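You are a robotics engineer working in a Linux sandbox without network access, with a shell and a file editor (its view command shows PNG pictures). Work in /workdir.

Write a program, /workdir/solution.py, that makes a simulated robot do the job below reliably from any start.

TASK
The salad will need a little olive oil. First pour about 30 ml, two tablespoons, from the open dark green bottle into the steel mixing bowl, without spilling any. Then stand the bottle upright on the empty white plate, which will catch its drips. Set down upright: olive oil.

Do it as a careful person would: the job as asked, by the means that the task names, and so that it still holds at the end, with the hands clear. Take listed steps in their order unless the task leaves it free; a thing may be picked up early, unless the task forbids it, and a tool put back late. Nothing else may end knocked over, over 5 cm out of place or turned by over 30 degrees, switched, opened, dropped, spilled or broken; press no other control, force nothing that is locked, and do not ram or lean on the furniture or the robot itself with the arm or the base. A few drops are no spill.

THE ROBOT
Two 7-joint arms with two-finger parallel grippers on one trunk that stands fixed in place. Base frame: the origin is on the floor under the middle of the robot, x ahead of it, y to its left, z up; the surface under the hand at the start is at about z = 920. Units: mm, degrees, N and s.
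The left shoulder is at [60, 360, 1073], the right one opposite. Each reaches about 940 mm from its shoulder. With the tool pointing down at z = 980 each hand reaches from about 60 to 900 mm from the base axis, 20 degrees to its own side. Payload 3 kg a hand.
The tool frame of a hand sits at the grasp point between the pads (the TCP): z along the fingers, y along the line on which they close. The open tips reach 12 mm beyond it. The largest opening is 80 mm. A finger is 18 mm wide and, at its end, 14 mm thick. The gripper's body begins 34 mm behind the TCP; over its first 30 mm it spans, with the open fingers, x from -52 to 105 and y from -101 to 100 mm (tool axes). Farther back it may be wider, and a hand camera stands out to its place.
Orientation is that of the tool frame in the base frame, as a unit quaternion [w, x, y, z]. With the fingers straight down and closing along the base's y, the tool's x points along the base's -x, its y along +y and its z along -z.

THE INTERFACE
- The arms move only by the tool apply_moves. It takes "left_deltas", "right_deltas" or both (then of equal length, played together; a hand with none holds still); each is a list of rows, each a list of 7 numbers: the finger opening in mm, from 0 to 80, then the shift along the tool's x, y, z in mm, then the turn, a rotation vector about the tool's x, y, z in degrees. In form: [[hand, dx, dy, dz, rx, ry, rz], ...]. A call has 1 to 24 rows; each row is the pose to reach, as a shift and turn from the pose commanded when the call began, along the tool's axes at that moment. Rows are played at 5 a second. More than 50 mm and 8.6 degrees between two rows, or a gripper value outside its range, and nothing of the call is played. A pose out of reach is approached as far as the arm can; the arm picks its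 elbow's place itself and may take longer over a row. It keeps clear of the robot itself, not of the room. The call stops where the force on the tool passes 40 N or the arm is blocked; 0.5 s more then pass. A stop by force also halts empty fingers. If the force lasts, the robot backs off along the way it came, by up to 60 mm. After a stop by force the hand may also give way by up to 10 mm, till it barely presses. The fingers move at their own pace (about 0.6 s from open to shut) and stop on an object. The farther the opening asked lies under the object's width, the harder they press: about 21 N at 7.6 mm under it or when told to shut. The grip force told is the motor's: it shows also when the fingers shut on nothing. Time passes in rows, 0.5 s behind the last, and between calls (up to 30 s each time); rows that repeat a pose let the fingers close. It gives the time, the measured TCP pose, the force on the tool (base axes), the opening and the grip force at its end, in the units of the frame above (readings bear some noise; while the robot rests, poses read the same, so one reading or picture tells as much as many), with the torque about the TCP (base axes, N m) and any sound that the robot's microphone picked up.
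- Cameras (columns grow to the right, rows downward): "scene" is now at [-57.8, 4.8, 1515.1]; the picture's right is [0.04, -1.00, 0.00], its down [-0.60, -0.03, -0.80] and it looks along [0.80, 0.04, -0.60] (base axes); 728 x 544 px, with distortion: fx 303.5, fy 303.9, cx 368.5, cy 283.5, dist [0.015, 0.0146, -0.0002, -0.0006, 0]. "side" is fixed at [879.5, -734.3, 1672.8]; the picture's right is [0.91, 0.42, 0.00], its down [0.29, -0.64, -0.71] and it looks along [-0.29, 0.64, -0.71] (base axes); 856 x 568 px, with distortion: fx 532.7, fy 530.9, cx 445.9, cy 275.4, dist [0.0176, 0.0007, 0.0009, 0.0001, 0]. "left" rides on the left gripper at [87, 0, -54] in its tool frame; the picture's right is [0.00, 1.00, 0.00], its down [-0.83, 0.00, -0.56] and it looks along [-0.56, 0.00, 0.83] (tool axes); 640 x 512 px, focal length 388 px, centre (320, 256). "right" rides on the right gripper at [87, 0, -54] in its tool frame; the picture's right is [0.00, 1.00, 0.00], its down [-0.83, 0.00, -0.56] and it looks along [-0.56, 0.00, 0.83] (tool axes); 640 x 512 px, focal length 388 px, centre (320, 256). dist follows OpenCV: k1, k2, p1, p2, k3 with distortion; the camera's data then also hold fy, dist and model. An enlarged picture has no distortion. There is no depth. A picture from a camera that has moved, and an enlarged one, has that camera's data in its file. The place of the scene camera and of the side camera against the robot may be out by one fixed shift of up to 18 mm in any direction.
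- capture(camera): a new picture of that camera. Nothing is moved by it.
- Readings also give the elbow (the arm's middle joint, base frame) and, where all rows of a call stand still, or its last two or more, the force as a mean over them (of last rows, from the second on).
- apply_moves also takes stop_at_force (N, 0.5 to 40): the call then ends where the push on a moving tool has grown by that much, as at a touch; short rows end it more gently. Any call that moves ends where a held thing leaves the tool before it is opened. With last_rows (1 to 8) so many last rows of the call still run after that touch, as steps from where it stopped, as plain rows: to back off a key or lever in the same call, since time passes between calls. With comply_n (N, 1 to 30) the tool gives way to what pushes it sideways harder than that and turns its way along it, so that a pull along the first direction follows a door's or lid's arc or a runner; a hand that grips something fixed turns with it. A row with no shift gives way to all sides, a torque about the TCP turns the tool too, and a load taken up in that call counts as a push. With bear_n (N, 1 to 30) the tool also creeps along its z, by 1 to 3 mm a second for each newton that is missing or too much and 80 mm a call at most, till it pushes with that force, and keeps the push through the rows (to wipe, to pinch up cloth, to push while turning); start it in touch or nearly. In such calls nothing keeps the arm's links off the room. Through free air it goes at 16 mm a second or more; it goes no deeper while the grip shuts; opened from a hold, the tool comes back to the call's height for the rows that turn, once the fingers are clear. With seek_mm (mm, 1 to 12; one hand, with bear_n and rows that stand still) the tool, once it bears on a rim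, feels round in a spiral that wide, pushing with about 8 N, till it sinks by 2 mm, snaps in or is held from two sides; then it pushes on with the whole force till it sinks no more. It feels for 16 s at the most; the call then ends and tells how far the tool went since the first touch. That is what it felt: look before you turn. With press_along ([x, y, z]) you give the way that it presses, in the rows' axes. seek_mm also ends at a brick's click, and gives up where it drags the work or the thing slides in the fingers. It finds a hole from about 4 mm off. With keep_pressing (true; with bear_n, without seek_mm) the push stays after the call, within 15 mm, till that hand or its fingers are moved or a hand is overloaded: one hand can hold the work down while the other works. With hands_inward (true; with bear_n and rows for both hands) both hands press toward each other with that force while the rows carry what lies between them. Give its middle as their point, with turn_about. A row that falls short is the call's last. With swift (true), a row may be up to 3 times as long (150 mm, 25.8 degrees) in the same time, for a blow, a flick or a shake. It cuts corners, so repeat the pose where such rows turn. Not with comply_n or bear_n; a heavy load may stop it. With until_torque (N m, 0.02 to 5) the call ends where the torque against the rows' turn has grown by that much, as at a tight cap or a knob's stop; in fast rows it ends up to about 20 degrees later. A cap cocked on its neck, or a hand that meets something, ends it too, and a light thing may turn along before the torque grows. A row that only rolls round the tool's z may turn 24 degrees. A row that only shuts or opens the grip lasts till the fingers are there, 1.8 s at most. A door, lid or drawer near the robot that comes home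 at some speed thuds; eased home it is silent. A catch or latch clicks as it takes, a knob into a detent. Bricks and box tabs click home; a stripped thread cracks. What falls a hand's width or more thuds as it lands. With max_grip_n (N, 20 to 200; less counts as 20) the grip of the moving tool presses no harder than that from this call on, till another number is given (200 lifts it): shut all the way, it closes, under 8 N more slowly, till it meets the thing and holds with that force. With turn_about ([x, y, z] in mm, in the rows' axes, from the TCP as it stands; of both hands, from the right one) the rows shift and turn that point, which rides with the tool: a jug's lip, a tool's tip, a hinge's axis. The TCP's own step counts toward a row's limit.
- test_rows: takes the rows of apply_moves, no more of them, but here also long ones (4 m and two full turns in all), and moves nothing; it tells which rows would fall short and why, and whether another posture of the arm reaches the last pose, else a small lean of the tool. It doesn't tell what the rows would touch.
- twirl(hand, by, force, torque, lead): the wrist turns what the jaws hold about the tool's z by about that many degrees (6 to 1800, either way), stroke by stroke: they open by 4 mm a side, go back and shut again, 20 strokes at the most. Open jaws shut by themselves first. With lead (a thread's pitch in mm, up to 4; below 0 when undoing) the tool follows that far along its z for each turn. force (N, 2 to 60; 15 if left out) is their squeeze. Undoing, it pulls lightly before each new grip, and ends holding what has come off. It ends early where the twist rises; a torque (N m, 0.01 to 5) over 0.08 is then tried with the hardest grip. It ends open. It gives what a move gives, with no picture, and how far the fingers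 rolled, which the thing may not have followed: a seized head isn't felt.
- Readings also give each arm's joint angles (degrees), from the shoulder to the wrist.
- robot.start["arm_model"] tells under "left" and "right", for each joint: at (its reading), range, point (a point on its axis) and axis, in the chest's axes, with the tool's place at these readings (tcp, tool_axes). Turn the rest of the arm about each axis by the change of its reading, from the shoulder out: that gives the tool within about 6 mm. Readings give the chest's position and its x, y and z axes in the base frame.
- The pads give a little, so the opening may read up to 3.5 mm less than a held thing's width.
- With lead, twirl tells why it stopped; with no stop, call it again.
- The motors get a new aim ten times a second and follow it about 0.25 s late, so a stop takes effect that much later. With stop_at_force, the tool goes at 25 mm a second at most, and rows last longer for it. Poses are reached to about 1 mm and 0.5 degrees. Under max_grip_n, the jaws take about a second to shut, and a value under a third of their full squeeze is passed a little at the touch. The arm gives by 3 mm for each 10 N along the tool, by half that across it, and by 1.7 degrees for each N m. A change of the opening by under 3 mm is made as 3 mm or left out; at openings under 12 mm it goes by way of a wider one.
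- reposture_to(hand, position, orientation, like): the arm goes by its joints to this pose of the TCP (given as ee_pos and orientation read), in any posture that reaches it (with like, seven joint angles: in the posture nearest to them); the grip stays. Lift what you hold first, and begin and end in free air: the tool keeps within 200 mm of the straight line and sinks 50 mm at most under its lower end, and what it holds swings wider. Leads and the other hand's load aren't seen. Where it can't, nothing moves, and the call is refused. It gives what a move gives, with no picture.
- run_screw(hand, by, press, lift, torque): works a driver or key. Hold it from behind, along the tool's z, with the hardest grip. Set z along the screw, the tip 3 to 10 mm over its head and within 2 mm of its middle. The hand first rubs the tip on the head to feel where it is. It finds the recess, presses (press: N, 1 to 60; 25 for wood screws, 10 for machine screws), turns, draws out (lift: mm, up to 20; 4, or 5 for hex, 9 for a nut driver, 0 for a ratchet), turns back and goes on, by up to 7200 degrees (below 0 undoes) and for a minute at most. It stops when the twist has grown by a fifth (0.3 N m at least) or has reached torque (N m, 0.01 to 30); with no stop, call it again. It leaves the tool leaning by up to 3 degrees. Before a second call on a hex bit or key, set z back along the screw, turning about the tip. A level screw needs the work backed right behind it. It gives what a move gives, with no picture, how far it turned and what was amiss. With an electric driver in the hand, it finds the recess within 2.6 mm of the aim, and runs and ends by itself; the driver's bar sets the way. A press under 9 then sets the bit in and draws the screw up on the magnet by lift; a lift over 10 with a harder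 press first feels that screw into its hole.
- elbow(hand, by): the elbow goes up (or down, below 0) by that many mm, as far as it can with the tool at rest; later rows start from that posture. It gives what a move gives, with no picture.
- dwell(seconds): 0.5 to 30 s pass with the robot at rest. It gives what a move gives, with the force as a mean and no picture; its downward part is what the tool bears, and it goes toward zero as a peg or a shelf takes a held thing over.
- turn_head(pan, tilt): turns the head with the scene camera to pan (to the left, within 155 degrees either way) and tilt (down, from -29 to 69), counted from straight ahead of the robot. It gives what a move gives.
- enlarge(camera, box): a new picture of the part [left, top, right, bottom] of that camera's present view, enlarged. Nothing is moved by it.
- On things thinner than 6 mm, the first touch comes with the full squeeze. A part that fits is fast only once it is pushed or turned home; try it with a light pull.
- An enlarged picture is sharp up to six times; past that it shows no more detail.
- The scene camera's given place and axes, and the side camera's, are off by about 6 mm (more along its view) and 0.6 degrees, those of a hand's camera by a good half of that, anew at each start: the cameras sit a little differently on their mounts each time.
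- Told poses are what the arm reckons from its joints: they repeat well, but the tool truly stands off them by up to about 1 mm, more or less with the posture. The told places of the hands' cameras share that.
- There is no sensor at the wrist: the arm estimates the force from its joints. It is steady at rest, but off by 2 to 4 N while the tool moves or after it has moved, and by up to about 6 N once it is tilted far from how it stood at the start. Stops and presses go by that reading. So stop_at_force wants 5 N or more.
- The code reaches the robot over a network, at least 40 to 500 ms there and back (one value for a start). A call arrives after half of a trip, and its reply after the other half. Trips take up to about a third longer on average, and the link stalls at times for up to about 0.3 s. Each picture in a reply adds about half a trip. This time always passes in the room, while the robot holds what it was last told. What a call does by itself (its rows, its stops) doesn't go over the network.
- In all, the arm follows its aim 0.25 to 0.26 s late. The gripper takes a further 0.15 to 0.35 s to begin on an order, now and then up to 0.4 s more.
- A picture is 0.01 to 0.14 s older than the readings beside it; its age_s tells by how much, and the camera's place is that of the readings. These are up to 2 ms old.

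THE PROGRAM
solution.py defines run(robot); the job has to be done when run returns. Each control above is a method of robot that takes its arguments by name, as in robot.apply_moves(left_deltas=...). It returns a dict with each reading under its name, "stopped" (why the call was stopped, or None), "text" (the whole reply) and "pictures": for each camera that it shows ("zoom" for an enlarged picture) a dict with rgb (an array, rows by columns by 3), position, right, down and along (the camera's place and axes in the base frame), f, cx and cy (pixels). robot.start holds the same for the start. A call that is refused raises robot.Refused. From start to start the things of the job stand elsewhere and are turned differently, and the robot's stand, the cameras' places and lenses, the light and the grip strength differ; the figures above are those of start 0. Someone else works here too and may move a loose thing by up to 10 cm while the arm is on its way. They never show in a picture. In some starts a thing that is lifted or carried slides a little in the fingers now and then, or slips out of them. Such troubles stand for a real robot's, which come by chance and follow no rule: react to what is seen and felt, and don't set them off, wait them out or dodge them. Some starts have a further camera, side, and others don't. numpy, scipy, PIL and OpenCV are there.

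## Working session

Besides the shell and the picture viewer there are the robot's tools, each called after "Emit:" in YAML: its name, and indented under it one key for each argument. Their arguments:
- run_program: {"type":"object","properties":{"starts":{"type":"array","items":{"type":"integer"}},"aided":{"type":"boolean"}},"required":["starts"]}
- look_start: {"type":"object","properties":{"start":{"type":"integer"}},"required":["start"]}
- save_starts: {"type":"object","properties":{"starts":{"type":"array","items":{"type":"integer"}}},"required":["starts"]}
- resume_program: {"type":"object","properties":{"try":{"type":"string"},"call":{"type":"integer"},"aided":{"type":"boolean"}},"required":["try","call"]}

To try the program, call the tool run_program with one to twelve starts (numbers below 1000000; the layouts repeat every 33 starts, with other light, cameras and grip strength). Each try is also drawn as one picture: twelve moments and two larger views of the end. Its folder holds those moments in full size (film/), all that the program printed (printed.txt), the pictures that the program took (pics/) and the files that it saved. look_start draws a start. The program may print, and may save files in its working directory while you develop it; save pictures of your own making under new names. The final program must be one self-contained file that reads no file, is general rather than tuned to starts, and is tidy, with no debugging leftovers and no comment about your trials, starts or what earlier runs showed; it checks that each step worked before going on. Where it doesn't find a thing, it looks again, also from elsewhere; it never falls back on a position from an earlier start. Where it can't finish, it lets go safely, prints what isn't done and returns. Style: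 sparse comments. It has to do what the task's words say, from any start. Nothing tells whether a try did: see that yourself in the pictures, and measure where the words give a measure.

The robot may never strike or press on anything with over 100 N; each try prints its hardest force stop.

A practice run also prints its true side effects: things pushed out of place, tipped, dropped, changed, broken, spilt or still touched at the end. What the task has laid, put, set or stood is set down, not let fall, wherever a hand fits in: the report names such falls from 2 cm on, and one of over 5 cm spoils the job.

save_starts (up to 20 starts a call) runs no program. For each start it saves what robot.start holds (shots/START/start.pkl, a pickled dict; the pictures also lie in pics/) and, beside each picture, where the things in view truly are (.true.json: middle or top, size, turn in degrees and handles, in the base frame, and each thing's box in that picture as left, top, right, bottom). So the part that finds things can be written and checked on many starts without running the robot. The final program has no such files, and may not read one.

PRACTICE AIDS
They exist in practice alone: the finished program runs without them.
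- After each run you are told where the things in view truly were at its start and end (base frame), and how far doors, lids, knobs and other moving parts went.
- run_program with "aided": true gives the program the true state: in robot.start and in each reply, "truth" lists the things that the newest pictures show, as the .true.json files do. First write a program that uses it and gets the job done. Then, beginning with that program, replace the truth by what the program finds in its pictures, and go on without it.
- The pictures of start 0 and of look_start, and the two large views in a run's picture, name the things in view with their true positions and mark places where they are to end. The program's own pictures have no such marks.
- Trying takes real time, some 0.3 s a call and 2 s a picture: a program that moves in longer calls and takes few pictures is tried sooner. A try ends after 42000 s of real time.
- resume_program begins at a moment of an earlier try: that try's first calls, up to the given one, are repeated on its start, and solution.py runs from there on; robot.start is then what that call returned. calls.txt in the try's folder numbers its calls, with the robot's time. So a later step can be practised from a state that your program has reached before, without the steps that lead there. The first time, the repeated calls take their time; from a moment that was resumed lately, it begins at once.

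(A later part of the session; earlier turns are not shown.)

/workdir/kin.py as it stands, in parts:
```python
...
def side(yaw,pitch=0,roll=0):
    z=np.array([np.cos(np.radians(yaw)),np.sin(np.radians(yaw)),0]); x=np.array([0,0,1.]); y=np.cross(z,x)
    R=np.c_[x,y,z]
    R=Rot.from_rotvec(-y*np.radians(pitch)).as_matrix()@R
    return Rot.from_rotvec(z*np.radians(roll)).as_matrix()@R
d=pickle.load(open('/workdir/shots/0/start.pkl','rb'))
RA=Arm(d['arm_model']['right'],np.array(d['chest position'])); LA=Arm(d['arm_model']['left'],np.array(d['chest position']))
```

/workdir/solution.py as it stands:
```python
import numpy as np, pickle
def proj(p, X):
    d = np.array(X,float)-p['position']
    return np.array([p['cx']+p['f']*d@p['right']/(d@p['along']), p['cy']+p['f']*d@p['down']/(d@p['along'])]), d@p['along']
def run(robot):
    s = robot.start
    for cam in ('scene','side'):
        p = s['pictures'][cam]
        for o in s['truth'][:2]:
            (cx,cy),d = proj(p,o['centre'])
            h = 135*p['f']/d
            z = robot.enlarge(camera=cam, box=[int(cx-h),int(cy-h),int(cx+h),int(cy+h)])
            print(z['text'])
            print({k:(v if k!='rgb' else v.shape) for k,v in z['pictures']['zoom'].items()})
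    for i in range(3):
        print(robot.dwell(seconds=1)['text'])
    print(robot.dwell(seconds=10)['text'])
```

```bash
cd /workdir; cat >> kin.py <<'EOF'
def Rz(a):
    c,s=np.cos(a),np.sin(a); return np.array([[c,-s,0],[s,c,0],[0,0,1]])
def Ry(a):
    c,s=np.cos(a),np.sin(a); return np.array([[c,0,s],[0,1,0],[-s,0,c]])
S=np.array([60,-360,1073.]); LIM=RA.lim
def aik(p,R,q7):
    out=[]
    R6=R@Rz(-np.radians(q7)); W=p-R6@np.array([-88,0,207.]); D=S-W; L=np.linalg.norm(D)
    a=np.hypot(82.5,316); b=np.hypot(82.5,384)
    c=(L*L-a*a-b*b)/(2*a*b)
    if abs(c)>1: return out
    q4=np.arccos(c)+np.arctan2(82.5,316)+np.arctan2(82.5,384)
    v=Ry(-q4)@np.array([-82.5,0,-316])+np.array([82.5,0,-384]); d=R6.T@D
    r=np.hypot(d[0],d[2])
    if abs(v[2])>r: return out
    for sg in (1,-1):
        q6=np.arctan2(-d[0],d[2])+sg*np.arccos(v[2]/r)
        e=Ry(q6)@d
        q5=-np.arctan2(e[1]/v[0],e[0]/v[0])
        R3=R6@Ry(-q6)@Rz(-q5)@Ry(-q4)
        for s2 in (1,-1):
            q2=s2*np.arccos(np.clip(R3[2,2],-1,1)); q1=np.arctan2(s2*R3[1,2],s2*R3[0,2]); q3=np.arctan2(s2*R3[2,1],-s2*R3[2,0])
            q=np.degrees([q1,q2,q3,q4,q5,q6,0]); q=(q+180)%360-180; q[6]=q7
            m=min((q-LIM[:,0]).min(),(LIM[:,1]-q).min())
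            out.append((q,m,W,S+R3@np.array([82.5,0,316]),sg,s2))
    return out
EOF
python3 -c "
from kin import *
np.set_printoptions(precision=0,suppress=True,linewidth=200)
for dist in (520,600,680,760,840,900,940):
  print('dist',dist)
  for yaw in range(-60,61,10):
    p=S+np.array([dist,0,-30]); R=side(yaw)
    best={}
    for q7 in range(-205,119,3):
        for q,m,W,E,sg,s2 in aik(p,R,q7):
            m=min((q-LIM[:,0])[:6].min(),(LIM[:,1]-q)[:6].min())
            if m>0 and W[2]>p[2]-30 and E[2]>1150 and s2==1:
                if m>best.get(sg,(0,))[0]: best[sg]=(m,q,W,E)
    print('  ',yaw,' | '.join(f'{sg} m={b[0]:.0f} q={b[1]} Wz={b[2][2]:.0f} E={b[3]}' for sg,b in best.items()))
"

```

```text
dist 520
   -60 -1 m=35 q=[ -45.   15.   70.  139. -103.   98.  -37.] Wz=1113 E=[ 192. -383. 1371.] | 1 m=35 q=[101.  37. -85. 139. -77.  54. -37.] Wz=1113 E=[ 102. -151. 1321.]
   -50 -1 m=30 q=[ 102.    9.  -83.  144. -103.   71.  -31.] Wz=1118 E=[ 128. -286. 1384.] | 1 m=30 q=[105.  61. -93. 144. -77.  25. -31.] Wz=1118 E=[  70.  -75. 1232.]
   -40 -1 m=30 q=[ 104.   65.  -96.  144. -102.   17.   -7.] Wz=1130 E=[  70.  -66. 1214.]
   -30 -1 m=31 q=[ 104.   66.  -94.  143. -132.   18.   23.] Wz=1124 E=[  71.  -62. 1207.]
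   -20 -1 m=20 q=[ 116.   26. -106.  151. -144.   47.    2.] Wz=1131 E=[  80. -217. 1366.]
   -10 -1 m=3 q=[ 115.   27. -108.  153. -161.   49.   14.] Wz=1128 E=[  79. -217. 1366.]
   0 
   10 -1 m=3 q=[-114.   29.  106.  153.  161.   48.  -16.] Wz=1128 E=[  78. -513. 1361.]
   20 -1 m=20 q=[-114.   29.  104.  151.  144.   45.   -4.] Wz=1131 E=[  78. -515. 1360.]
   30 -1 m=31 q=[-104.   65.   94.  143.  132.   18.  -22.] Wz=1125 E=[  71. -656. 1211.]
   40 -1 m=30 q=[-105.   62.   96.  144.  103.   19.    8.] Wz=1130 E=[  70. -648. 1227.]
   50 1 m=30 q=[-105.   52.   92.  144.   83.   33.   29.] Wz=1120 E=[  75. -619. 1271.] | -1 m=30 q=[-106.   23.   88.  144.   97.   59.   29.] Wz=1120 E=[ 106. -504. 1362.]
   60 1 m=35 q=[-96.  21.  76. 139.  86.  68.  35.] Wz=1115 E=[ 127. -500. 1361.] | -1 m=35 q=[-59.   7.  37. 139.  94.  82.  35.] Wz=1115 E=[ 156. -423. 1379.]
dist 600
   -60 -1 m=49 q=[  -6.   17.   26.  125. -103.   89.  -40.] Wz=1110 E=[ 228. -341. 1353.] | 1 m=49 q=[ 82.  39. -71. 125. -77.  53. -40.] Wz=1110 E=[ 169. -154. 1302.]
   -50 -1 m=45 q=[ 82.  32. -72. 129. -94.  51. -31.] Wz=1118 E=[ 163. -183. 1327.] | 1 m=45 q=[ 88.  46. -81. 129. -86.  38. -31.] Wz=1118 E=[ 151. -127. 1283.]
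   -40 -1 m=43 q=[  90.   56.  -87.  130. -102.   24.  -13.] Wz=1129 E=[ 144.  -96. 1247.]
   -30 -1 m=38 q=[  89.   46.  -85.  132. -126.   31.    2.] Wz=1131 E=[ 145. -130. 1288.]
   -20 -1 m=19 q=[  88.   30.  -83.  136. -145.   42.    5.] Wz=1131 E=[ 148. -196. 1342.]
   -10 -1 m=2 q=[  87.   26.  -84.  138. -162.   47.   14.] Wz=1128 E=[ 149. -218. 1353.]
   0 
   10 -1 m=2 q=[-87.  25.  83. 139. 162.  47. -13.] Wz=1129 E=[ 150. -497. 1356.]
   20 -1 m=19 q=[-88.  29.  82. 136. 145.  43.  -4.] Wz=1131 E=[ 148. -518. 1345.]
   30 -1 m=38 q=[-89.  44.  85. 132. 126.  32.  -1.] Wz=1131 E=[ 145. -585. 1294.]
   40 -1 m=43 q=[-90.  53.  86. 131. 103.  27.  14.] Wz=1128 E=[ 144. -614. 1261.]
   50 1 m=45 q=[-89.  54.  84. 129.  81.  31.  32.] Wz=1118 E=[ 146. -618. 1254.] | -1 m=45 q=[-74.  23.  61. 129.  99.  59.  32.] Wz=1118 E=[ 174. -493. 1349.]
   60 1 m=49 q=[-84.  43.  74. 125.  74.  49.  41.] Wz=1109 E=[ 164. -582. 1288.] | -1 m=49 q=[ 20.  20. -41. 125. 106.  94.  41.] Wz=1109 E=[ 236. -354. 1348.]
dist 680
   -60 -1 m=56 q=[  -7.   29.   27.  109. -108.   89.  -46.] Wz=1104 E=[ 280. -350. 1314.] | 1 m=52 q=[ 67.  47. -64. 109. -72.  50. -46.] Wz=1104 E=[ 227. -154. 1263.]
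   -50 -1 m=60 q=[  47.   27.  -38.  114. -101.   60.  -37.] Wz=1113 E=[ 235. -245. 1324.] | 1 m=47 q=[ 73.  52. -73. 114. -79.  35. -37.] Wz=1113 E=[ 213. -131. 1249.]
   -40 -1 m=57 q=[  65.   36.  -62.  117. -107.   42.  -25.] Wz=1123 E=[ 216. -195. 1308.] | 1 m=31 q=[ 77.  68. -86. 115. -89.  13. -19.] Wz=1126 E=[ 208.  -91. 1183.]
   -30 -1 m=42 q=[  74.   54.  -79.  115. -122.   23.    2.] Wz=1131 E=[ 209. -126. 1245.]
   -20 -1 m=20 q=[  68.   36.  -67.  120. -144.   37.    5.] Wz=1131 E=[ 210. -194. 1311.]
   -10 -1 m=2 q=[  64.   30.  -64.  122. -162.   42.   14.] Wz=1128 E=[ 211. -221. 1327.]
   0 
   10 -1 m=2 q=[-63.  29.  63. 122. 162.  42. -13.] Wz=1129 E=[ 211. -494. 1330.]
   20 -1 m=20 q=[-67.  35.  67. 120. 144.  37.  -4.] Wz=1131 E=[ 211. -521. 1314.]
   30 -1 m=42 q=[-75.  57.  80. 115. 122.  21.  -4.] Wz=1131 E=[ 209. -601. 1235.]
   40 1 m=24 q=[-77.  75.  89. 115.  83.   8.  20.] Wz=1126 E=[ 209. -639. 1154.] | -1 m=57 q=[-70.  42.  69. 116. 104.  36.  23.] Wz=1124 E=[ 213. -554. 1287.]
   50 1 m=43 q=[-74.  56.  76. 114.  76.  31.  38.] Wz=1112 E=[ 211. -601. 1234.] | -1 m=60 q=[-36.  24.  25. 114. 104.  65.  38.] Wz=1112 E=[ 241. -448. 1330.]
   60 1 m=61 q=[-59.  38.  52. 109.  81.  58.  44.] Wz=1106 E=[ 237. -528. 1290.] | -1 m=65 q=[-18.  26.   2. 109.  99.  79.  44.] Wz=1106 E=[ 265. -423. 1319.]
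dist 760
   -60 -1 m=57 q=[   3.   39.   14.   90. -107.   83.  -52.] Wz=1097 E=[ 320. -326. 1267.] | 1 m=50 q=[ 48.  49. -48.  90. -73.  55. -52.] Wz=1097 E=[ 290. -197. 1237.]
   -50 -1 m=55 q=[  11.   34.    0.   97. -109.   69.  -46.] Wz=1104 E=[ 299. -311. 1290.] | 1 m=41 q=[ 59.  58. -67.  97. -71.  34. -46.] Wz=1104 E=[ 271. -154. 1213.]
   -40 -1 m=56 q=[  40.   37.  -39.  100. -108.   46.  -34.] Wz=1116 E=[ 277. -243. 1287.] | 1 m=35 q=[ 62.  64. -76.  99. -82.  19. -31.] Wz=1118 E=[ 267. -137. 1192.]
   -30 -1 m=47 q=[  56.   49.  -63.  100. -117.   28.  -13.] Wz=1129 E=[ 269. -185. 1253.]
   -20 -1 m=24 q=[  56.   49.  -63.  100. -140.   27.    8.] Wz=1130 E=[ 268. -185. 1253.]
   -10 -1 m=3 q=[  47.   39.  -52.  104. -161.   35.   14.] Wz=1128 E=[ 269. -229. 1288.]
   0 
   10 -1 m=3 q=[-46.  38.  51. 104. 161.  35. -13.] Wz=1129 E=[ 269. -487. 1290.]
   20 -1 m=24 q=[-55.  48.  62. 100. 140.  27.  -7.] Wz=1130 E=[ 268. -532. 1256.]
   30 -1 m=47 q=[-57.  52.  66.  99. 116.  25.  11.] Wz=1129 E=[ 269. -546. 1242.]
   40 1 m=31 q=[-63.  68.  79.  99.  78.  16.  32.] Wz=1118 E=[ 267. -590. 1178.] | -1 m=56 q=[-49.  43.  51.  99. 102.  39.  32.] Wz=1118 E=[ 273. -509. 1270.]
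   50 1 m=47 q=[-55.  52.  59.  96.  79.  40.  44.] Wz=1106 E=[ 275. -543. 1237.] | -1 m=63 q=[-29.  36.  22.  96. 101.  60.  44.] Wz=1106 E=[ 291. -452. 1284.]
   60 1 m=47 q=[-51.  52.  53.  90.  69.  52.  53.] Wz=1096 E=[ 287. -536. 1228.] | -1 m=53 q=[  3.  40. -23.  90. 111.  86.  53.] Wz=1096 E=[ 325. -376. 1264.]
dist 840
   -60 -1 m=42 q=[  -3.   57.   27.   64. -118.   84.  -64.] Wz=1082 E=[ 367. -339. 1182.] | 1 m=36 q=[ 36.  63. -46.  64. -62.  55. -64.] Wz=1082 E=[ 344. -227. 1164.]
   -50 -1 m=51 q=[   9.   48.    1.   73. -107.   65.  -55.] Wz=1093 E=[ 346. -313. 1223.] | 1 m=40 q=[ 39.  59. -49.  73. -73.  43. -55.] Wz=1093 E=[ 332. -221. 1189.]
   -40 -1 m=54 q=[  17.   45.  -14.   79. -110.   50.  -46.] Wz=1104 E=[ 333. -297. 1241.] | 1 m=32 q=[ 47.  67. -68.  79. -70.  23. -46.] Wz=1104 E=[ 323. -191. 1169.]
   -30 -1 m=49 q=[  30.   47.  -36.   80. -115.   34.  -31.] Wz=1118 E=[ 325. -264. 1238.]
   -20 -1 m=36 q=[  44.   63.  -65.   76. -128.   15.    5.] Wz=1131 E=[ 326. -207. 1184.]
   -10 -1 m=7 q=[  35.   51.  -47.   80. -157.   25.   14.] Wz=1128 E=[ 324. -246. 1227.]
   0 
   10 -1 m=7 q=[-35.  51.  46.  80. 157.  25. -13.] Wz=1129 E=[ 324. -471. 1229.]
   20 -1 m=35 q=[-44.  62.  64.  76. 129.  15.  -4.] Wz=1131 E=[ 326. -511. 1188.]
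   30 -1 m=49 q=[-34.  50.  43.  80. 111.  30.  29.] Wz=1120 E=[ 325. -472. 1228.]
   40 1 m=37 q=[-44.  62.  60.  78.  79.  27.  44.] Wz=1106 E=[ 324. -515. 1187.] | -1 m=51 q=[-28.  48.  30.  78. 101.  43.  44.] Wz=1106 E=[ 330. -455. 1231.]
   50 1 m=38 q=[-41.  61.  54.  74.  68.  40.  56.] Wz=1092 E=[ 330. -508. 1181.] | -1 m=51 q=[ -4.  48.  -9.  74. 112.  68.  56.] Wz=1092 E=[ 349. -392. 1222.]
   60 1 m=40 q=[-29.  59.  32.  63.  75.  61.  62.] Wz=1084 E=[ 349. -472. 1177.] | -1 m=44 q=[ -6.  55. -10.  63. 105.  78.  62.] Wz=1084 E=[ 362. -408. 1188.]
dist 900
   -60 
   -50 
   -40 -1 m=40 q=[   9.   59.   -6.   55. -107.   49.  -58.] Wz=1090 E=[ 370. -319. 1167.]
   -30 -1 m=44 q=[   6.   55.   -4.   60. -120.   40.  -49.] Wz=1101 E=[ 365. -334. 1187.]
   -20 -1 m=41 q=[  18.   58.  -31.   58. -122.   22.  -28.] Wz=1121 E=[ 364. -304. 1179.]
   -10 -1 m=19 q=[  26.   66.  -51.   51. -145.   12.   11.] Wz=1129 E=[ 368. -283. 1151.]
   0 
   10 -1 m=19 q=[-25.  66.  49.  51. 145.  12. -10.] Wz=1130 E=[ 367. -435. 1153.]
   20 -1 m=40 q=[-17.  57.  28.  58. 124.  23.  29.] Wz=1120 E=[ 364. -412. 1182.]
   30 -1 m=43 q=[-12.  56.  14.  59. 114.  36.  47.] Wz=1103 E=[ 364. -402. 1184.]
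   40 -1 m=41 q=[ -5.  58.  -3.  55. 113.  52.  59.] Wz=1088 E=[ 371. -390. 1168.]
   50 
   60 
dist 940
   -60 
   -50 
   -40 
   -30 
   -20 
   -10 
   0 
   10 
   20 
   30 
   40 
   50 
   60 
```

```bash
cd /workdir; cat > lib0.py <<'EOF'
import numpy as np, pickle, cv2
from scipy.spatial.transform import Rotation as Rot
np.set_printoptions(precision=2,suppress=True,linewidth=200)
UP=np.array([0,0,1.])
def Rz(a):
    c,s=np.cos(a),np.sin(a); return np.array([[c,-s,0],[s,c,0],[0,0,1]])
def Ry(a):
    c,s=np.cos(a),np.sin(a); return np.array([[c,0,s],[0,1,0],[-s,0,c]])
def side(yaw,roll=0):
    z=np.array([np.cos(np.radians(yaw)),np.sin(np.radians(yaw)),0]); y=np.cross(z,UP)
    return np.c_[UP,y,z]@Rz(np.radians(roll))
S=np.array([60,-360,1073.]); LIM=np.array([[-164.0, 164.0], [-99.0, 99.0], [-164.0, 164.0], [6.0, 174.0], [-164.0, 164.0], [-33.0, 179.0], [-209.0, 119.0]])
def aik(p,R,q7):
    out=[]
    R6=R@Rz(-np.radians(q7)); W=p-R6@np.array([-88,0,207.]); D=S-W; L=np.linalg.norm(D)
    a=np.hypot(82.5,316); b=np.hypot(82.5,384)
    c=(L*L-a*a-b*b)/(2*a*b)
    if abs(c)>1: return out
    q4=np.arccos(c)+np.arctan2(82.5,316)+np.arctan2(82.5,384)
    v=Ry(-q4)@np.array([-82.5,0,-316])+np.array([82.5,0,-384]); d=R6.T@D
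    r=np.hypot(d[0],d[2])
    if abs(v[2])>r: return out
    for sg in (1,-1):
        q6=np.arctan2(-d[0],d[2])+sg*np.arccos(v[2]/r)
        e=Ry(q6)@d
        q5=-np.arctan2(e[1]/v[0],e[0]/v[0])
        R3=R6@Ry(-q6)@Rz(-q5)@Ry(-q4)
        q2=np.arccos(np.clip(R3[2,2],-1,1)); q1=np.arctan2(R3[1,2],R3[0,2]); q3=np.arctan2(R3[2,1],-R3[2,0])
        q=np.degrees([q1,q2,q3,q4,q5,q6,0]); q=(q+180)%360-180; q[6]=q7
        out.append((min((q-LIM[:,0]).min(),(LIM[:,1]-q).min()),q,W,S+R3@np.array([82.5,0,316])))
    return out
def best_q(p,R):
    b=None
    for q7 in range(-205,119,2):
        for m,q,W,E in aik(p,R,q7):
            sc=min(m,25)+0.02*(E[2]-1200)
            if m>0 and W[2]>p[2]-20 and (b is None or sc>b[0]): b=(sc,q)
    return None if b is None else b[1]
def quat(R):
    x,y,z,w=Rot.from_matrix(R).as_quat(); return [float(w),float(x),float(y),float(z)]
def mat(q): return Rot.from_quat([q[1],q[2],q[3],q[0]]).as_matrix()
class Hand:
    def __init__(s,robot,name):
        s.r=robot; s.n=name; s.sync(robot.start); s.w=80.
        if robot.start[name+'_width']<79 or robot.start[name+'_gripper_force']>5: s.w=0.
    def sync(s,rep):
        s.last=rep; s.p=np.array(rep[s.n+'_ee_pos'],float); s.R=mat(rep[s.n+'_orientation'])
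    def rows(s,poses):
        return [[float(s.w),*map(float,s.R.T@(p-s.p)),*map(float,Rot.from_matrix(s.R.T@R).as_rotvec(degrees=True))] for p,R in poses]
    def play(s,poses,**kw):
        for i in range(0,len(poses),24):
            ch=poses[i:i+24]
            rep=s.r.apply_moves(**{s.n+'_deltas':s.rows(ch)},**kw)
            s.last=rep
            if rep['stopped']:
                print('STOP',rep['stopped']); s.sync(rep); return rep
            s.p,s.R=np.array(ch[-1][0],float),ch[-1][1]
        return rep
    def line(s,p,R=None,step=35,turn=6,ease=True):
        R=s.R if R is None else R; p=np.array(p,float)
        rv=Rot.from_matrix(s.R.T@R).as_rotvec()
        n=max(np.linalg.norm(p-s.p)/step,np.degrees(np.linalg.norm(rv))/turn)
        n=max(1,int(np.ceil(n*(1.5 if ease else 1))))
        t=np.arange(1,n+1)/n
        if ease: t=t*t*(3-2*t)
        return [(s.p+(p-s.p)*k,s.R@Rot.from_rotvec(rv*k).as_matrix()) for k in t]
    def go(s,p,R=None,step=45,turn=8,ease=True,**kw):
        return s.play(s.line(p,R,step,turn,ease),**kw)
    def grip(s,w,**kw):
        s.w=w; return s.play([(s.p,s.R)]*3,**kw)
    def repost(s,p,R,like=None):
        kw={} if like is None else {'like':[float(a) for a in like]}
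        rep=s.r.reposture_to(hand=s.n,position=[float(a) for a in p],orientation=quat(R),**kw)
        s.last=rep; s.p,s.R=np.array(p,float),R
        return rep
    def show(s,tag,rep=None):
        r=rep or s.last; n=s.n
        dR=Rot.from_matrix(s.R.T@mat(r[n+'_orientation'])).as_rotvec(degrees=True)
        print(tag,'t',r['time'],'p',r[n+'_ee_pos'],'dp',np.array(r[n+'_ee_pos'])-s.p,'dR',dR,'F',r.get(n+'_mean force',r[n+'_ft_force']),'M',r[n+'_moment'],'w',r[n+'_width'],r[n+'_gripper_force'],'q',r[n+'_joint angles'])
def proj(p, X):
    d = np.array(X,float)-p['position']
    return np.array([p['cx']+p['f']*d@p['right']/(d@p['along']), p['cy']+p['f']*d@p['down']/(d@p['along'])]), d@p['along']
def zoom(robot,cam,pic,X,half):
    (cx,cy),d=proj(pic,X); h=half*pic['f']/d
    H,W=pic['rgb'].shape[:2]
    return robot.enlarge(camera=cam,box=[int(max(0,cx-h)),int(max(0,cy-h)),int(min(W,cx+h)),int(min(H,cy+h))])
def T(rep,name):
    for o in rep.get('truth',[]):
        if name in o['name']: return o
EOF
cat > e1.py <<'EOF'
def run(robot):
    s=robot.start
    R=Hand(robot,'right'); L=Hand(robot,'left')
    b=np.array(T(s,'bottle')['centre']); b[2]=920
    rep=L.go([450,480,1330]); L.show('L'); print(rep.keys(), list(rep['pictures']))
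    yaw=np.degrees(np.arctan2(*(b-S)[1::-1]))-30
    Rg=side(yaw); z=Rg[:,2]
    g=b+UP*110-z*6
    p0=g-z*150+UP*170
    q=best_q(p0,Rg); print(q)
    rep=R.repost(p0,Rg,q); R.show('repost'); print(rep['text'])
    robot.capture(camera='right')
    R.go(g-z*150); R.show('pre')
    R.go(g-z*70); R.show('pre')
    b=np.array(T(R.last,'bottle')['centre']); b[2]=920; g=b+UP*110-z*6; print(b)
    R.go(g-z*45); R.show('pre')
    R.go(g-z*20,step=6); R.show('pre'); print(T(R.last,'bottle'))
    R.go(g,step=4,stop_at_force=8); R.show('at'); print(T(R.last,'bottle'))
    R.show('dw',robot.dwell(seconds=2))
    rep=R.grip(0); R.show('grip'); print(rep['text']); print(T(R.last,'bottle'))
    R.go(g+UP*60,step=15); R.show('lift'); print(T(R.last,'bottle'))
    for k in range(3): R.show('dw',robot.dwell(seconds=3))
    for k in range(3):
        R.go(g+UP*40,step=15); R.show('down',robot.dwell(seconds=3))
        R.go(g+UP*60,step=15); R.show('up',robot.dwell(seconds=3))
EOF
cat lib0.py e1.py > solution.py
```

```text
(no output)
```

Emit:
run_program:
  starts: [0]
  aided: true

```text
start 0: the program ran to its end; ended at 60 s after 26 calls; force stops 0; side effects: oil bottle is still touched; picture: runs/004_start0/film.png
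truly, at the start (base frame, mm): olive oil bottle middle [730.0, -113.0, 1034.0], turned 112.0 degrees; steel mixing bowl middle [730.0, -333.0, 955.0], turned -4.0 degrees; salad plate middle [747.0, 207.0, 932.0], turned -71.0 degrees
truly, at the end (base frame, mm): olive oil bottle middle [730.0, -113.0, 1092.0], turned 114.0 degrees; steel mixing bowl middle [730.0, -333.0, 955.0], turned -4.0 degrees; salad plate middle [747.0, 207.0, 932.0], turned -71.0 degrees; top end island unit drawer middle [657.0, -160.0, 788.0], slid to 0.0 (shut 0.0, open 475.0); oil bottle cap middle [1000.0, 0.0, 929.0], turned -90.0 degrees
truly, parts that move: top end island unit drawer slides from 0 (shut) to 475 (open) mm: 0 at the start, 0 to 0 on the way, 0 at the end; second end island unit drawer slides from 0 (shut) to 475 (open) mm: 0 at the start, 0 to 0 on the way, 0 at the end
ngles: [-103.0, -35.7, 124.6, 112.8, -124.2, 39.8, -14.2]
right_elbow: [176.0, -159.0, 1301.9]
right joints allow a turn about the tool's z of: [140.0, -280.0]
chest position: [-0.0, 0.3, 1072.9]
chest axes: [[1.0, 0.0, 0.0], [0.0, 1.0, 0.0], [0.0, 0.0, 1.0]]
head pan, tilt: [2.6, 36.6]
{'name': 'olive oil bottle', 'centre': [730.0, -113.0, 1034.0], 'size': [78.0, 78.0, 228.0], 'yaw': 112.0, 'tilt': 0, 'foot_top_z': [920.0, 1148.0]}
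lift t 21.9 p [724.2, -112.2, 1090.2] dp [ 0.11 -0.22  0.2 ] dR [ 0.03  0.   -0.  ] F [1.5, 0.5, -6.2] M [0.18, -0.07, -0.48] w 77.2 20.7 q [-100.1, -28.8, 120.6, 112.6, -123.5, 37.2, -21.6]
{'name': 'olive oil bottle', 'centre': [730.0, -113.0, 1094.0], 'size': [78.0, 78.0, 228.0], 'yaw': 112.0, 'tilt': 0, 'foot_top_z': [980.0, 1208.0]}
dw t 25.5 p [724.2, -112.3, 1090.1] dp [ 0.11 -0.32  0.1 ] dR [0.03 0.08 0.01] F [1.27, 0.49, -6.48] M [0.17, -0.07, -0.47] w 77.2 21.7 q [-100.1, -28.8, 120.7, 112.6, -123.5, 37.2, -21.6]
dw t 29.1 p [724.2, -112.3, 1090.1] dp [ 0.11 -0.32  0.1 ] dR [ 0.03  0.   -0.  ] F [1.28, 0.52, -6.51] M [0.18, -0.09, -0.48] w 77.2 20.7 q [-100.1, -28.8, 120.7, 112.6, -123.5, 37.2, -21.6]
dw t 32.7 p [724.2, -112.3, 1090.1] dp [ 0.11 -0.32  0.1 ] dR [0.03 0.08 0.01] F [1.28, 0.54, -6.52] M [0.18, -0.08, -0.49] w 77.2 21.5 q [-100.1, -28.8, 120.7, 112.6, -123.5, 37.2, -21.6]
down t 37.3 p [724.4, -111.8, 1069.5] dp [ 0.31  0.18 -0.5 ] dR [ 0.03  0.   -0.  ] F [-0.15, 1.62, -6.04] M [0.19, 0.03, -0.28] w 77.2 21.0 q [-101.8, -30.7, 122.8, 112.8, -124.0, 38.4, -19.3]
up t 41.9 p [724.3, -111.8, 1089.8] dp [ 0.21  0.18 -0.2 ] dR [ 0.03  0.   -0.  ] F [1.44, 0.79, -6.22] M [0.09, 0.01, -0.38] w 77.2 20.8 q [-100.4, -28.7, 121.0, 112.5, -123.5, 37.4, -21.7]
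down t 46.5 p [724.6, -111.5, 1069.8] dp [ 0.51  0.48 -0.2 ] dR [ 0.03  0.   -0.  ] F [0.14, 1.27, -6.57] M [0.2, 0.03, -0.24] w 77.2 20.9 q [-101.1, -31.3, 121.9, 112.6, -123.8, 37.9, -18.9]
up t 51.1 p [724.1, -112.4, 1089.8] dp [ 0.01 -0.42 -0.2 ] dR [ 0.03  0.   -0.  ] F [0.88, -0.62, -6.83] M [0.23, 0.06, -0.3] w 77.2 21.5 q [-100.5, -28.5, 121.1, 112.6, -123.7, 37.5, -21.8]
down t 55.7 p [724.2, -112.1, 1069.7] dp [ 0.11 -0.12 -0.3 ] dR [ 0.03  0.   -0.  ] F [0.4, 0.93, -6.21] M [0.13, -0.06, -0.25] w 77.0 20.5 q [-101.2, -31.1, 122.0, 112.7, -123.9, 38.0, -19.0]
up t 60.3 p [724.3, -112.3, 1089.3] dp [ 0.21 -0.32 -0.7 ] dR [ 0.03  0.   -0.  ] F [0.86, -0.25, -5.86] M [0.14, 0.04, -0.38] w 77.0 20.4 q [-100.7, -28.5, 121.3, 112.6, -123.7, 37.5, -21.8]
```

```bash
cd /workdir; cut -c1-260 runs/004_start0/printed.txt | head -60; ls runs/004_start0/pics | grep png | head -40
```

```text
L t 3.4 p [449.6, 480.4, 1329.9] dp [-0.4  0.4 -0.1] dR [0. 0. 0.] F [1.7, 0.2, -0.5] M [0.11, -0.07, -0.08] w 79.9 0.1 q [3.8, -23.9, -15.0, 103.9, -6.1, 99.2, -11.0]
dict_keys(['stopped', 'text', 'time', 'left_ee_pos', 'left_orientation', 'left_ft_force', 'left_moment', 'left_width', 'left_gripper_force', 'left_joint angles', 'left_elbow', 'right_ee_pos', 'right_orientation', 'right_ft_force', 'right_moment', 'right_width'
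[ -85.46   18.84  129.16  135.63 -121.56   68.59  -55.  ]
repost t 7.7 p [576.0, -86.3, 1200.2] dp [-0.26  0.25  0.2 ] dR [ 0.11 -0.09  0.07] F [0.2, 1.0, -1.6] M [0.26, -0.04, -0.43] w 79.9 0.0 q [-81.4, 20.8, 125.8, 135.9, -122.5, 70.3, -55.8]
time: 7.7
left_ee_pos: [449.7, 480.1, 1329.9]
left_orientation: [0.0, 0.0, 1.0, 0.0]
left_ft_force: [1.4, 0.5, -1.6]
left_moment: [-0.04, 0.17, 0.06]
left_width: 79.9
left_gripper_force: 0.0
left_joint angles: [3.8, -24.0, -15.0, 103.9, -6.1, 99.3, -11.0]
left_elbow: [5.9, 385.0, 1394.2]
right_ee_pos: [576.0, -86.3, 1200.2]
right_orientation: [0.059, 0.705, -0.06, 0.704]
right_ft_force: [0.2, 1.0, -1.6]
right_moment: [0.26, -0.04, -0.43]
right_width: 79.9
right_gripper_force: 0.0
right_joint angles: [-81.4, 20.8, 125.8, 135.9, -122.5, 70.3, -55.8]
right_elbow: [135.9, -417.0, 1386.0]
chest position: [-0.0, 0.3, 1072.9]
chest axes: [[1.0, 0.0, 0.0], [0.0, 1.0, 0.0], [0.0, 0.0, 1.0]]
head pan, tilt: [2.6, 36.6]
pre t 9.6 p [576.3, -86.5, 1029.3] dp [ 0.04  0.05 -0.7 ] dR [ 0.03 -0.08 -0.01] F [0.2, -0.8, 0.2] M [0.21, 0.11, -0.16] w 79.9 0.1 q [-79.7, -14.5, 119.7, 137.3, -119.2, 59.8, -22.8]
pre t 10.8 p [655.3, -100.7, 1029.4] dp [ 0.2  -0.59 -0.6 ] dR [ 0.03  0.   -0.  ] F [0.7, 0.7, -0.1] M [0.07, 0.05, -0.35] w 79.9 0.0 q [-92.2, -26.5, 122.0, 125.1, -122.5, 48.0, -17.5]
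[ 730. -113.  920.]
pre t 11.7 p [679.5, -104.9, 1029.7] dp [-0.24 -0.55 -0.3 ] dR [ 0.03  0.   -0.  ] F [0.2, 0.9, -1.1] M [0.06, 0.03, -0.29] w 79.9 0.0 q [-95.7, -30.1, 122.5, 120.9, -123.1, 44.7, -16.0]
pre t 13.7 p [704.7, -108.3, 1029.9] dp [ 0.32  0.29 -0.1 ] dR [ 0.03  0.   -0.  ] F [0.1, 1.7, -0.5] M [0.04, 0.06, -0.43] w 79.9 0.0 q [-100.2, -33.0, 124.2, 116.5, -123.9, 42.1, -15.2]
{'name': 'olive oil bottle', 'centre': [730.0, -113.0, 1034.0], 'size': [78.0, 78.0, 228.0], 'yaw': 112.0, 'tilt': 0, 'foot_top_z': [920.0, 1148.0]}
at t 15.9 p [724.3, -112.1, 1029.8] dp [ 0.21 -0.12 -0.2 ] dR [ 0.03  0.   -0.  ] F [1.1, 0.9, -1.0] M [0.08, -0.01, -0.28] w 79.9 0.0 q [-103.1, -35.7, 124.7, 112.8, -124.2, 39.8, -14.2]
{'name': 'olive oil bottle', 'centre': [730.0, -113.0, 1034.0], 'size': [78.0, 78.0, 228.0], 'yaw': 112.0, 'tilt': 0, 'foot_top_z': [920.0, 1148.0]}
dw t 18.4 p [724.2, -112.0, 1029.9] dp [ 0.11 -0.02 -0.1 ] dR [-0.05 -0.01  0.08] F [1.09, 0.85, -1.0] M [0.07, -0.01, -0.27] w 79.9 0.1 q [-103.1, -35.7, 124.7, 112.8, -124.2, 39.8, -14.2]
grip t 20.1 p [724.2, -112.0, 1030.0] dp [ 0.11 -0.02  0.  ] dR [ 0.03  0.   -0.  ] F [1.11, 0.9, -0.77] M [0.03, -0.09, -0.29] w 77.2 21.3 q [-103.0, -35.7, 124.6, 112.8, -124.2, 39.8, -14.2]
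time: 20.1
left_ee_pos: [449.6, 480.1, 1329.9]
left_orientation: [0.0, 0.0, 1.0, 0.0]
left_ft_force: [0.5, -1.4, -1.1]
left_mean force: [0.41, -1.43, -1.14]
left_moment: [0.21, -0.01, -0.14]
left_width: 79.9
left_gripper_force: 0.0
left_joint angles: [3.8, -24.0, -15.0, 103.9, -6.1, 99.3, -11.0]
left_elbow: [5.9, 385.0, 1394.2]
right_ee_pos: [724.2, -112.0, 1030.0]
right_orientation: [0.06, 0.705, -0.06, 0.705]
right_ft_force: [0.9, 1.0, -0.8]
right_mean force: [1.11, 0.9, -0.77]
right_moment: [0.03, -0.09, -0.29]
right_width: 77.2
right_gripper_force: 21.3
right_joint angles: [-103.0, -35.7, 124.6, 112.8, -124.2, 39.8, -14.2]
right_elbow: [176.0, -159.0, 1301.9]
right joints allow a turn about the tool's z of: [140.0, -280.0]
chest position: [-0.0, 0.3, 1072.9]
chest axes: [[1.0, 0.0, 0.0], [0.0, 1.0, 0.0], [0.0, 0.0, 1.0]]
head pan, tilt: [2.6, 36.6]
{'name': 'olive oil bottle', 'centre': [730.0, -113.0, 1034.0], 'size': [78.0, 78.0, 228.0], 'yaw': 112.0, 'tilt': 0, 'foot_top_z': [920.0, 1148.0]}
lift t 21.9 p [724.2, -112.2, 1090.2] dp [ 0.11 -0.22  0.2 ] dR [ 0.03  0.   -0.  ] F [1.5, 0.5, -6.2] M [0.18, -0.07, -0.48] w 77.2 20.7 q [-100.1, -28.8, 120.6, 112.6, -123.5, 37.2, -21.6]
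{'name': 'olive oil bottle', 'centre': [730.0, -113.0, 1094.0], 'size': [78.0, 78.0, 228.0], 'yaw': 112.0, 'tilt': 0, 'foot_top_z': [980.0, 1208.0]}
000_left.png
000_right.png
000_scene.png
000_side.png
004_right.png
```

View /workdir/runs/004_start0/film.png

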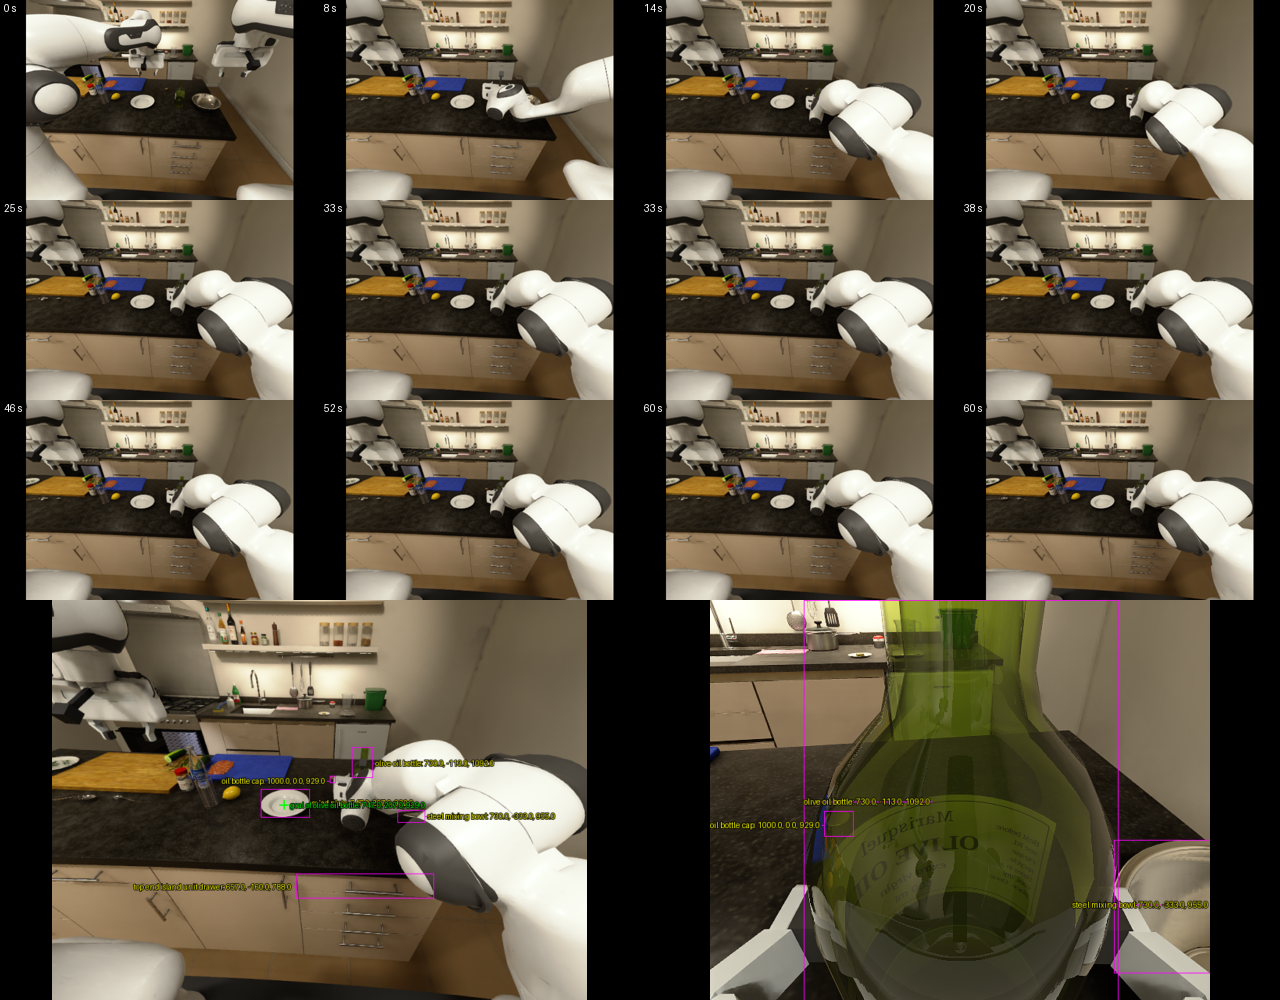

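```bash
cd /workdir; cat >> lib0.py <<'EOF'
CAMP=np.array([87,0,-54.]); CAMR=np.array([[0,1,0],[-0.8263,0,-0.5632],[-0.5632,0,0.8263]]).T
def look_pose(eye,at,up=UP):
    a=np.array(at,float)-eye; a/=np.linalg.norm(a); r=np.cross(a,up); r/=np.linalg.norm(r); d=np.cross(a,r)
    R=Rot.from_matrix(np.c_[r,d,a]@CAMR.T).as_matrix()
    return np.array(eye,float)-R@CAMP,R
EOF
cat > e2.py <<'EOF'
def run(robot):
    s=robot.start
    R=Hand(robot,'right'); L=Hand(robot,'left')
    b=np.array(T(s,'bottle')['centre']); b[2]=920
    w=np.array(T(s,'bowl')['centre']); w[2]=920
    rep=L.go([450,480,1330]); print(rep['pictures'].keys())
    yaw=np.degrees(np.arctan2(*(b-S)[1::-1]))-30
    Rg=side(yaw); z=Rg[:,2]
    g=b+UP*110-z*6
    p0=g-z*150+UP*170
    R.repost(p0,Rg,best_q(p0,Rg))
    R.go(g-z*250+UP*20)
    pic=robot.capture(camera='right')['pictures']['right']
    R.go(g-z*150)
    pic=robot.capture(camera='right')['pictures']['right']
    R.go(g-z*60)
    pic=robot.capture(camera='right')['pictures']['right']
    R.go(g-z*20,step=6)
    R.go(g,step=4,stop_at_force=8)
    R.grip(0)
    pic=robot.capture(camera='right')['pictures']['right']
    R.go(g+UP*110,step=25); R.show('lift')
    yaw=np.degrees(np.arctan2(*(w-S)[1::-1]))-35
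    R0=side(yaw)
    lip=w+UP*135+R0[:,1]*40-R0[:,2]*10
    lt=np.array([118,-11,6.])
    def pose(th):
        Rr=side(yaw,-th); k=min(1,th/75)
        return lip+UP*(1-k)*200-Rr@lt,Rr
    R.go(*pose(0),step=30); R.show('over')
    eye=w+np.array([40,330,330])
    p,Rl=look_pose(eye,w+UP*70+np.array([0,-60,0]))
    print(L.repost(p,Rl)['text'])
    def snap(tag):
        r=robot.capture(camera='left'); pic=r['pictures']['left']
        zoom(robot,'left',pic,w+UP*60+np.array([0,-60,0]),170)
        print(tag,T(r,'bottle'),T(r,'bowl'))
    snap(0)
    R.play([pose(t) for t in np.arange(3,76,3)]); R.show('75'); snap(75)
    for th in range(80,99,2):
        R.play([pose(th-1),pose(th)]); 
        for k in range(3): R.show(th,robot.dwell(seconds=0.5))
        snap(th)
    R.play([pose(t) for t in np.arange(95,-1,-5)]); snap(0)
EOF
cat lib0.py e2.py > solution.py
```

```text
(no output)
```

Emit:
run_program:
  starts: [0]
  aided: true

```text
start 0: the program ran to its end; ended at 86 s after 84 calls; force stops 0; side effects: steel bowl was pushed out of place; oil bottle is still touched; picture: runs/005_start0/film.png
truly, at the start (base frame, mm): olive oil bottle middle [730.0, -113.0, 1034.0], turned 112.0 degrees; steel mixing bowl middle [730.0, -333.0, 955.0], turned -4.0 degrees; salad plate middle [747.0, 207.0, 932.0], turned -71.0 degrees
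truly, at the end (base frame, mm): olive oil bottle middle [694.0, -371.0, 1135.0], turned 96.0 degrees; steel mixing bowl middle [729.0, -231.0, 957.0], turned 2.0 degrees; salad plate middle [747.0, 207.0, 932.0], turned -71.0 degrees; oil bottle cap middle [1000.0, 0.0, 929.0], turned -90.0 degrees; top end island unit drawer middle [657.0, -160.0, 788.0], slid to 0.0 (shut 0.0, open 475.0)
truly, parts that move: top end island unit drawer slides from 0 (shut) to 475 (open) mm: 0 at the start, 0 to 0 on the way, 0 at the end; second end island unit drawer slides from 0 (shut) to 475 (open) mm: 0 at the start, 0 to 0 on the way, 0 at the end
0.24 -0.1 ] dR [ 0.   -0.15  0.12] F [0.34, 0.26, -7.28] M [0.14, -0.15, -0.23] w 76.5 19.4 q [-87.5, -22.6, 83.7, 139.5, -139.5, 42.9, -100.8]
94 {'name': 'olive oil bottle', 'centre': [638.0, -459.0, 1074.0], 'size': [78.0, 78.0, 228.0], 'yaw': 152.0, 'tilt': 94, 'foot_top_z': [1012.0, 1136.0]} {'name': 'steel mixing bowl', 'centre': [725.0, -309.0, 955.0], 'size': [231.0, 228.0, 70.0], 'yaw': 29.0, 'tilt': 0, 'foot_top_z': [920.0, 990.0]}
96 t 73.9 p [632.3, -455.5, 1078.1] dp [ 0.14  0.32 -0.17] dR [ 0.15 -0.14  0.17] F [-0.25, 1.09, -7.26] M [0.17, -0.17, -0.26] w 76.5 19.7 q [-86.7, -23.6, 82.7, 139.2, -139.3, 41.5, -102.4]
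96 t 75.0 p [632.3, -455.5, 1078.1] dp [ 0.14  0.32 -0.17] dR [ 0.15 -0.14  0.17] F [-0.24, 1.04, -7.17] M [0.17, -0.16, -0.25] w 76.5 19.7 q [-86.7, -23.6, 82.7, 139.2, -139.3, 41.5, -102.4]
96 t 76.0 p [632.3, -455.5, 1078.1] dp [ 0.14  0.32 -0.17] dR [ 0.15 -0.14  0.17] F [-0.24, 1.05, -7.1] M [0.17, -0.16, -0.25] w 76.5 19.4 q [-86.7, -23.6, 82.7, 139.2, -139.3, 41.5, -102.4]
96 {'name': 'olive oil bottle', 'centre': [638.0, -458.0, 1078.0], 'size': [78.0, 78.0, 228.0], 'yaw': 155.0, 'tilt': 96, 'foot_top_z': [1013.0, 1144.0]} {'name': 'steel mixing bowl', 'centre': [725.0, -309.0, 955.0], 'size': [231.0, 228.0, 70.0], 'yaw': 29.0, 'tilt': 0, 'foot_top_z': [920.0, 990.0]}
98 t 78.5 p [633.2, -454.6, 1082.1] dp [ 0.56  0.47 -0.22] dR [-0.11 -0.15  0.27] F [-0.07, 1.54, -7.2] M [0.06, -0.12, -0.39] w 76.5 19.7 q [-86.4, -24.6, 82.3, 138.8, -139.1, 40.7, -103.9]
98 t 79.6 p [633.2, -454.6, 1082.1] dp [ 0.56  0.47 -0.22] dR [-0.11 -0.15  0.27] F [-0.06, 1.54, -7.12] M [0.06, -0.12, -0.39] w 76.5 19.7 q [-86.4, -24.6, 82.3, 138.8, -139.1, 40.7, -103.9]
98 t 80.7 p [633.2, -454.6, 1082.2] dp [ 0.56  0.47 -0.12] dR [-0.11 -0.15  0.27] F [-0.09, 1.54, -7.07] M [0.05, -0.12, -0.38] w 76.5 19.0 q [-86.4, -24.6, 82.3, 138.8, -139.2, 40.7, -103.9]
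98 {'name': 'olive oil bottle', 'centre': [639.0, -457.0, 1082.0], 'size': [78.0, 78.0, 228.0], 'yaw': 157.0, 'tilt': 98, 'foot_top_z': [1013.0, 1151.0]} {'name': 'steel mixing bowl', 'centre': [725.0, -309.0, 955.0], 'size': [231.0, 228.0, 70.0], 'yaw': 29.0, 'tilt': 0, 'foot_top_z': [920.0, 990.0]}
0 {'name': 'olive oil bottle', 'centre': [694.0, -371.0, 1135.0], 'size': [78.0, 78.0, 228.0], 'yaw': 96.0, 'tilt': 1, 'foot_top_z': [1021.0, 1250.0]} {'name': 'steel mixing bowl', 'centre': [727.0, -231.0, 963.0], 'size': [231.0, 228.0, 70.0], 'yaw': 4.0, 'tilt': 10, 'foot_top_z': [905.0, 1022.0]}
```

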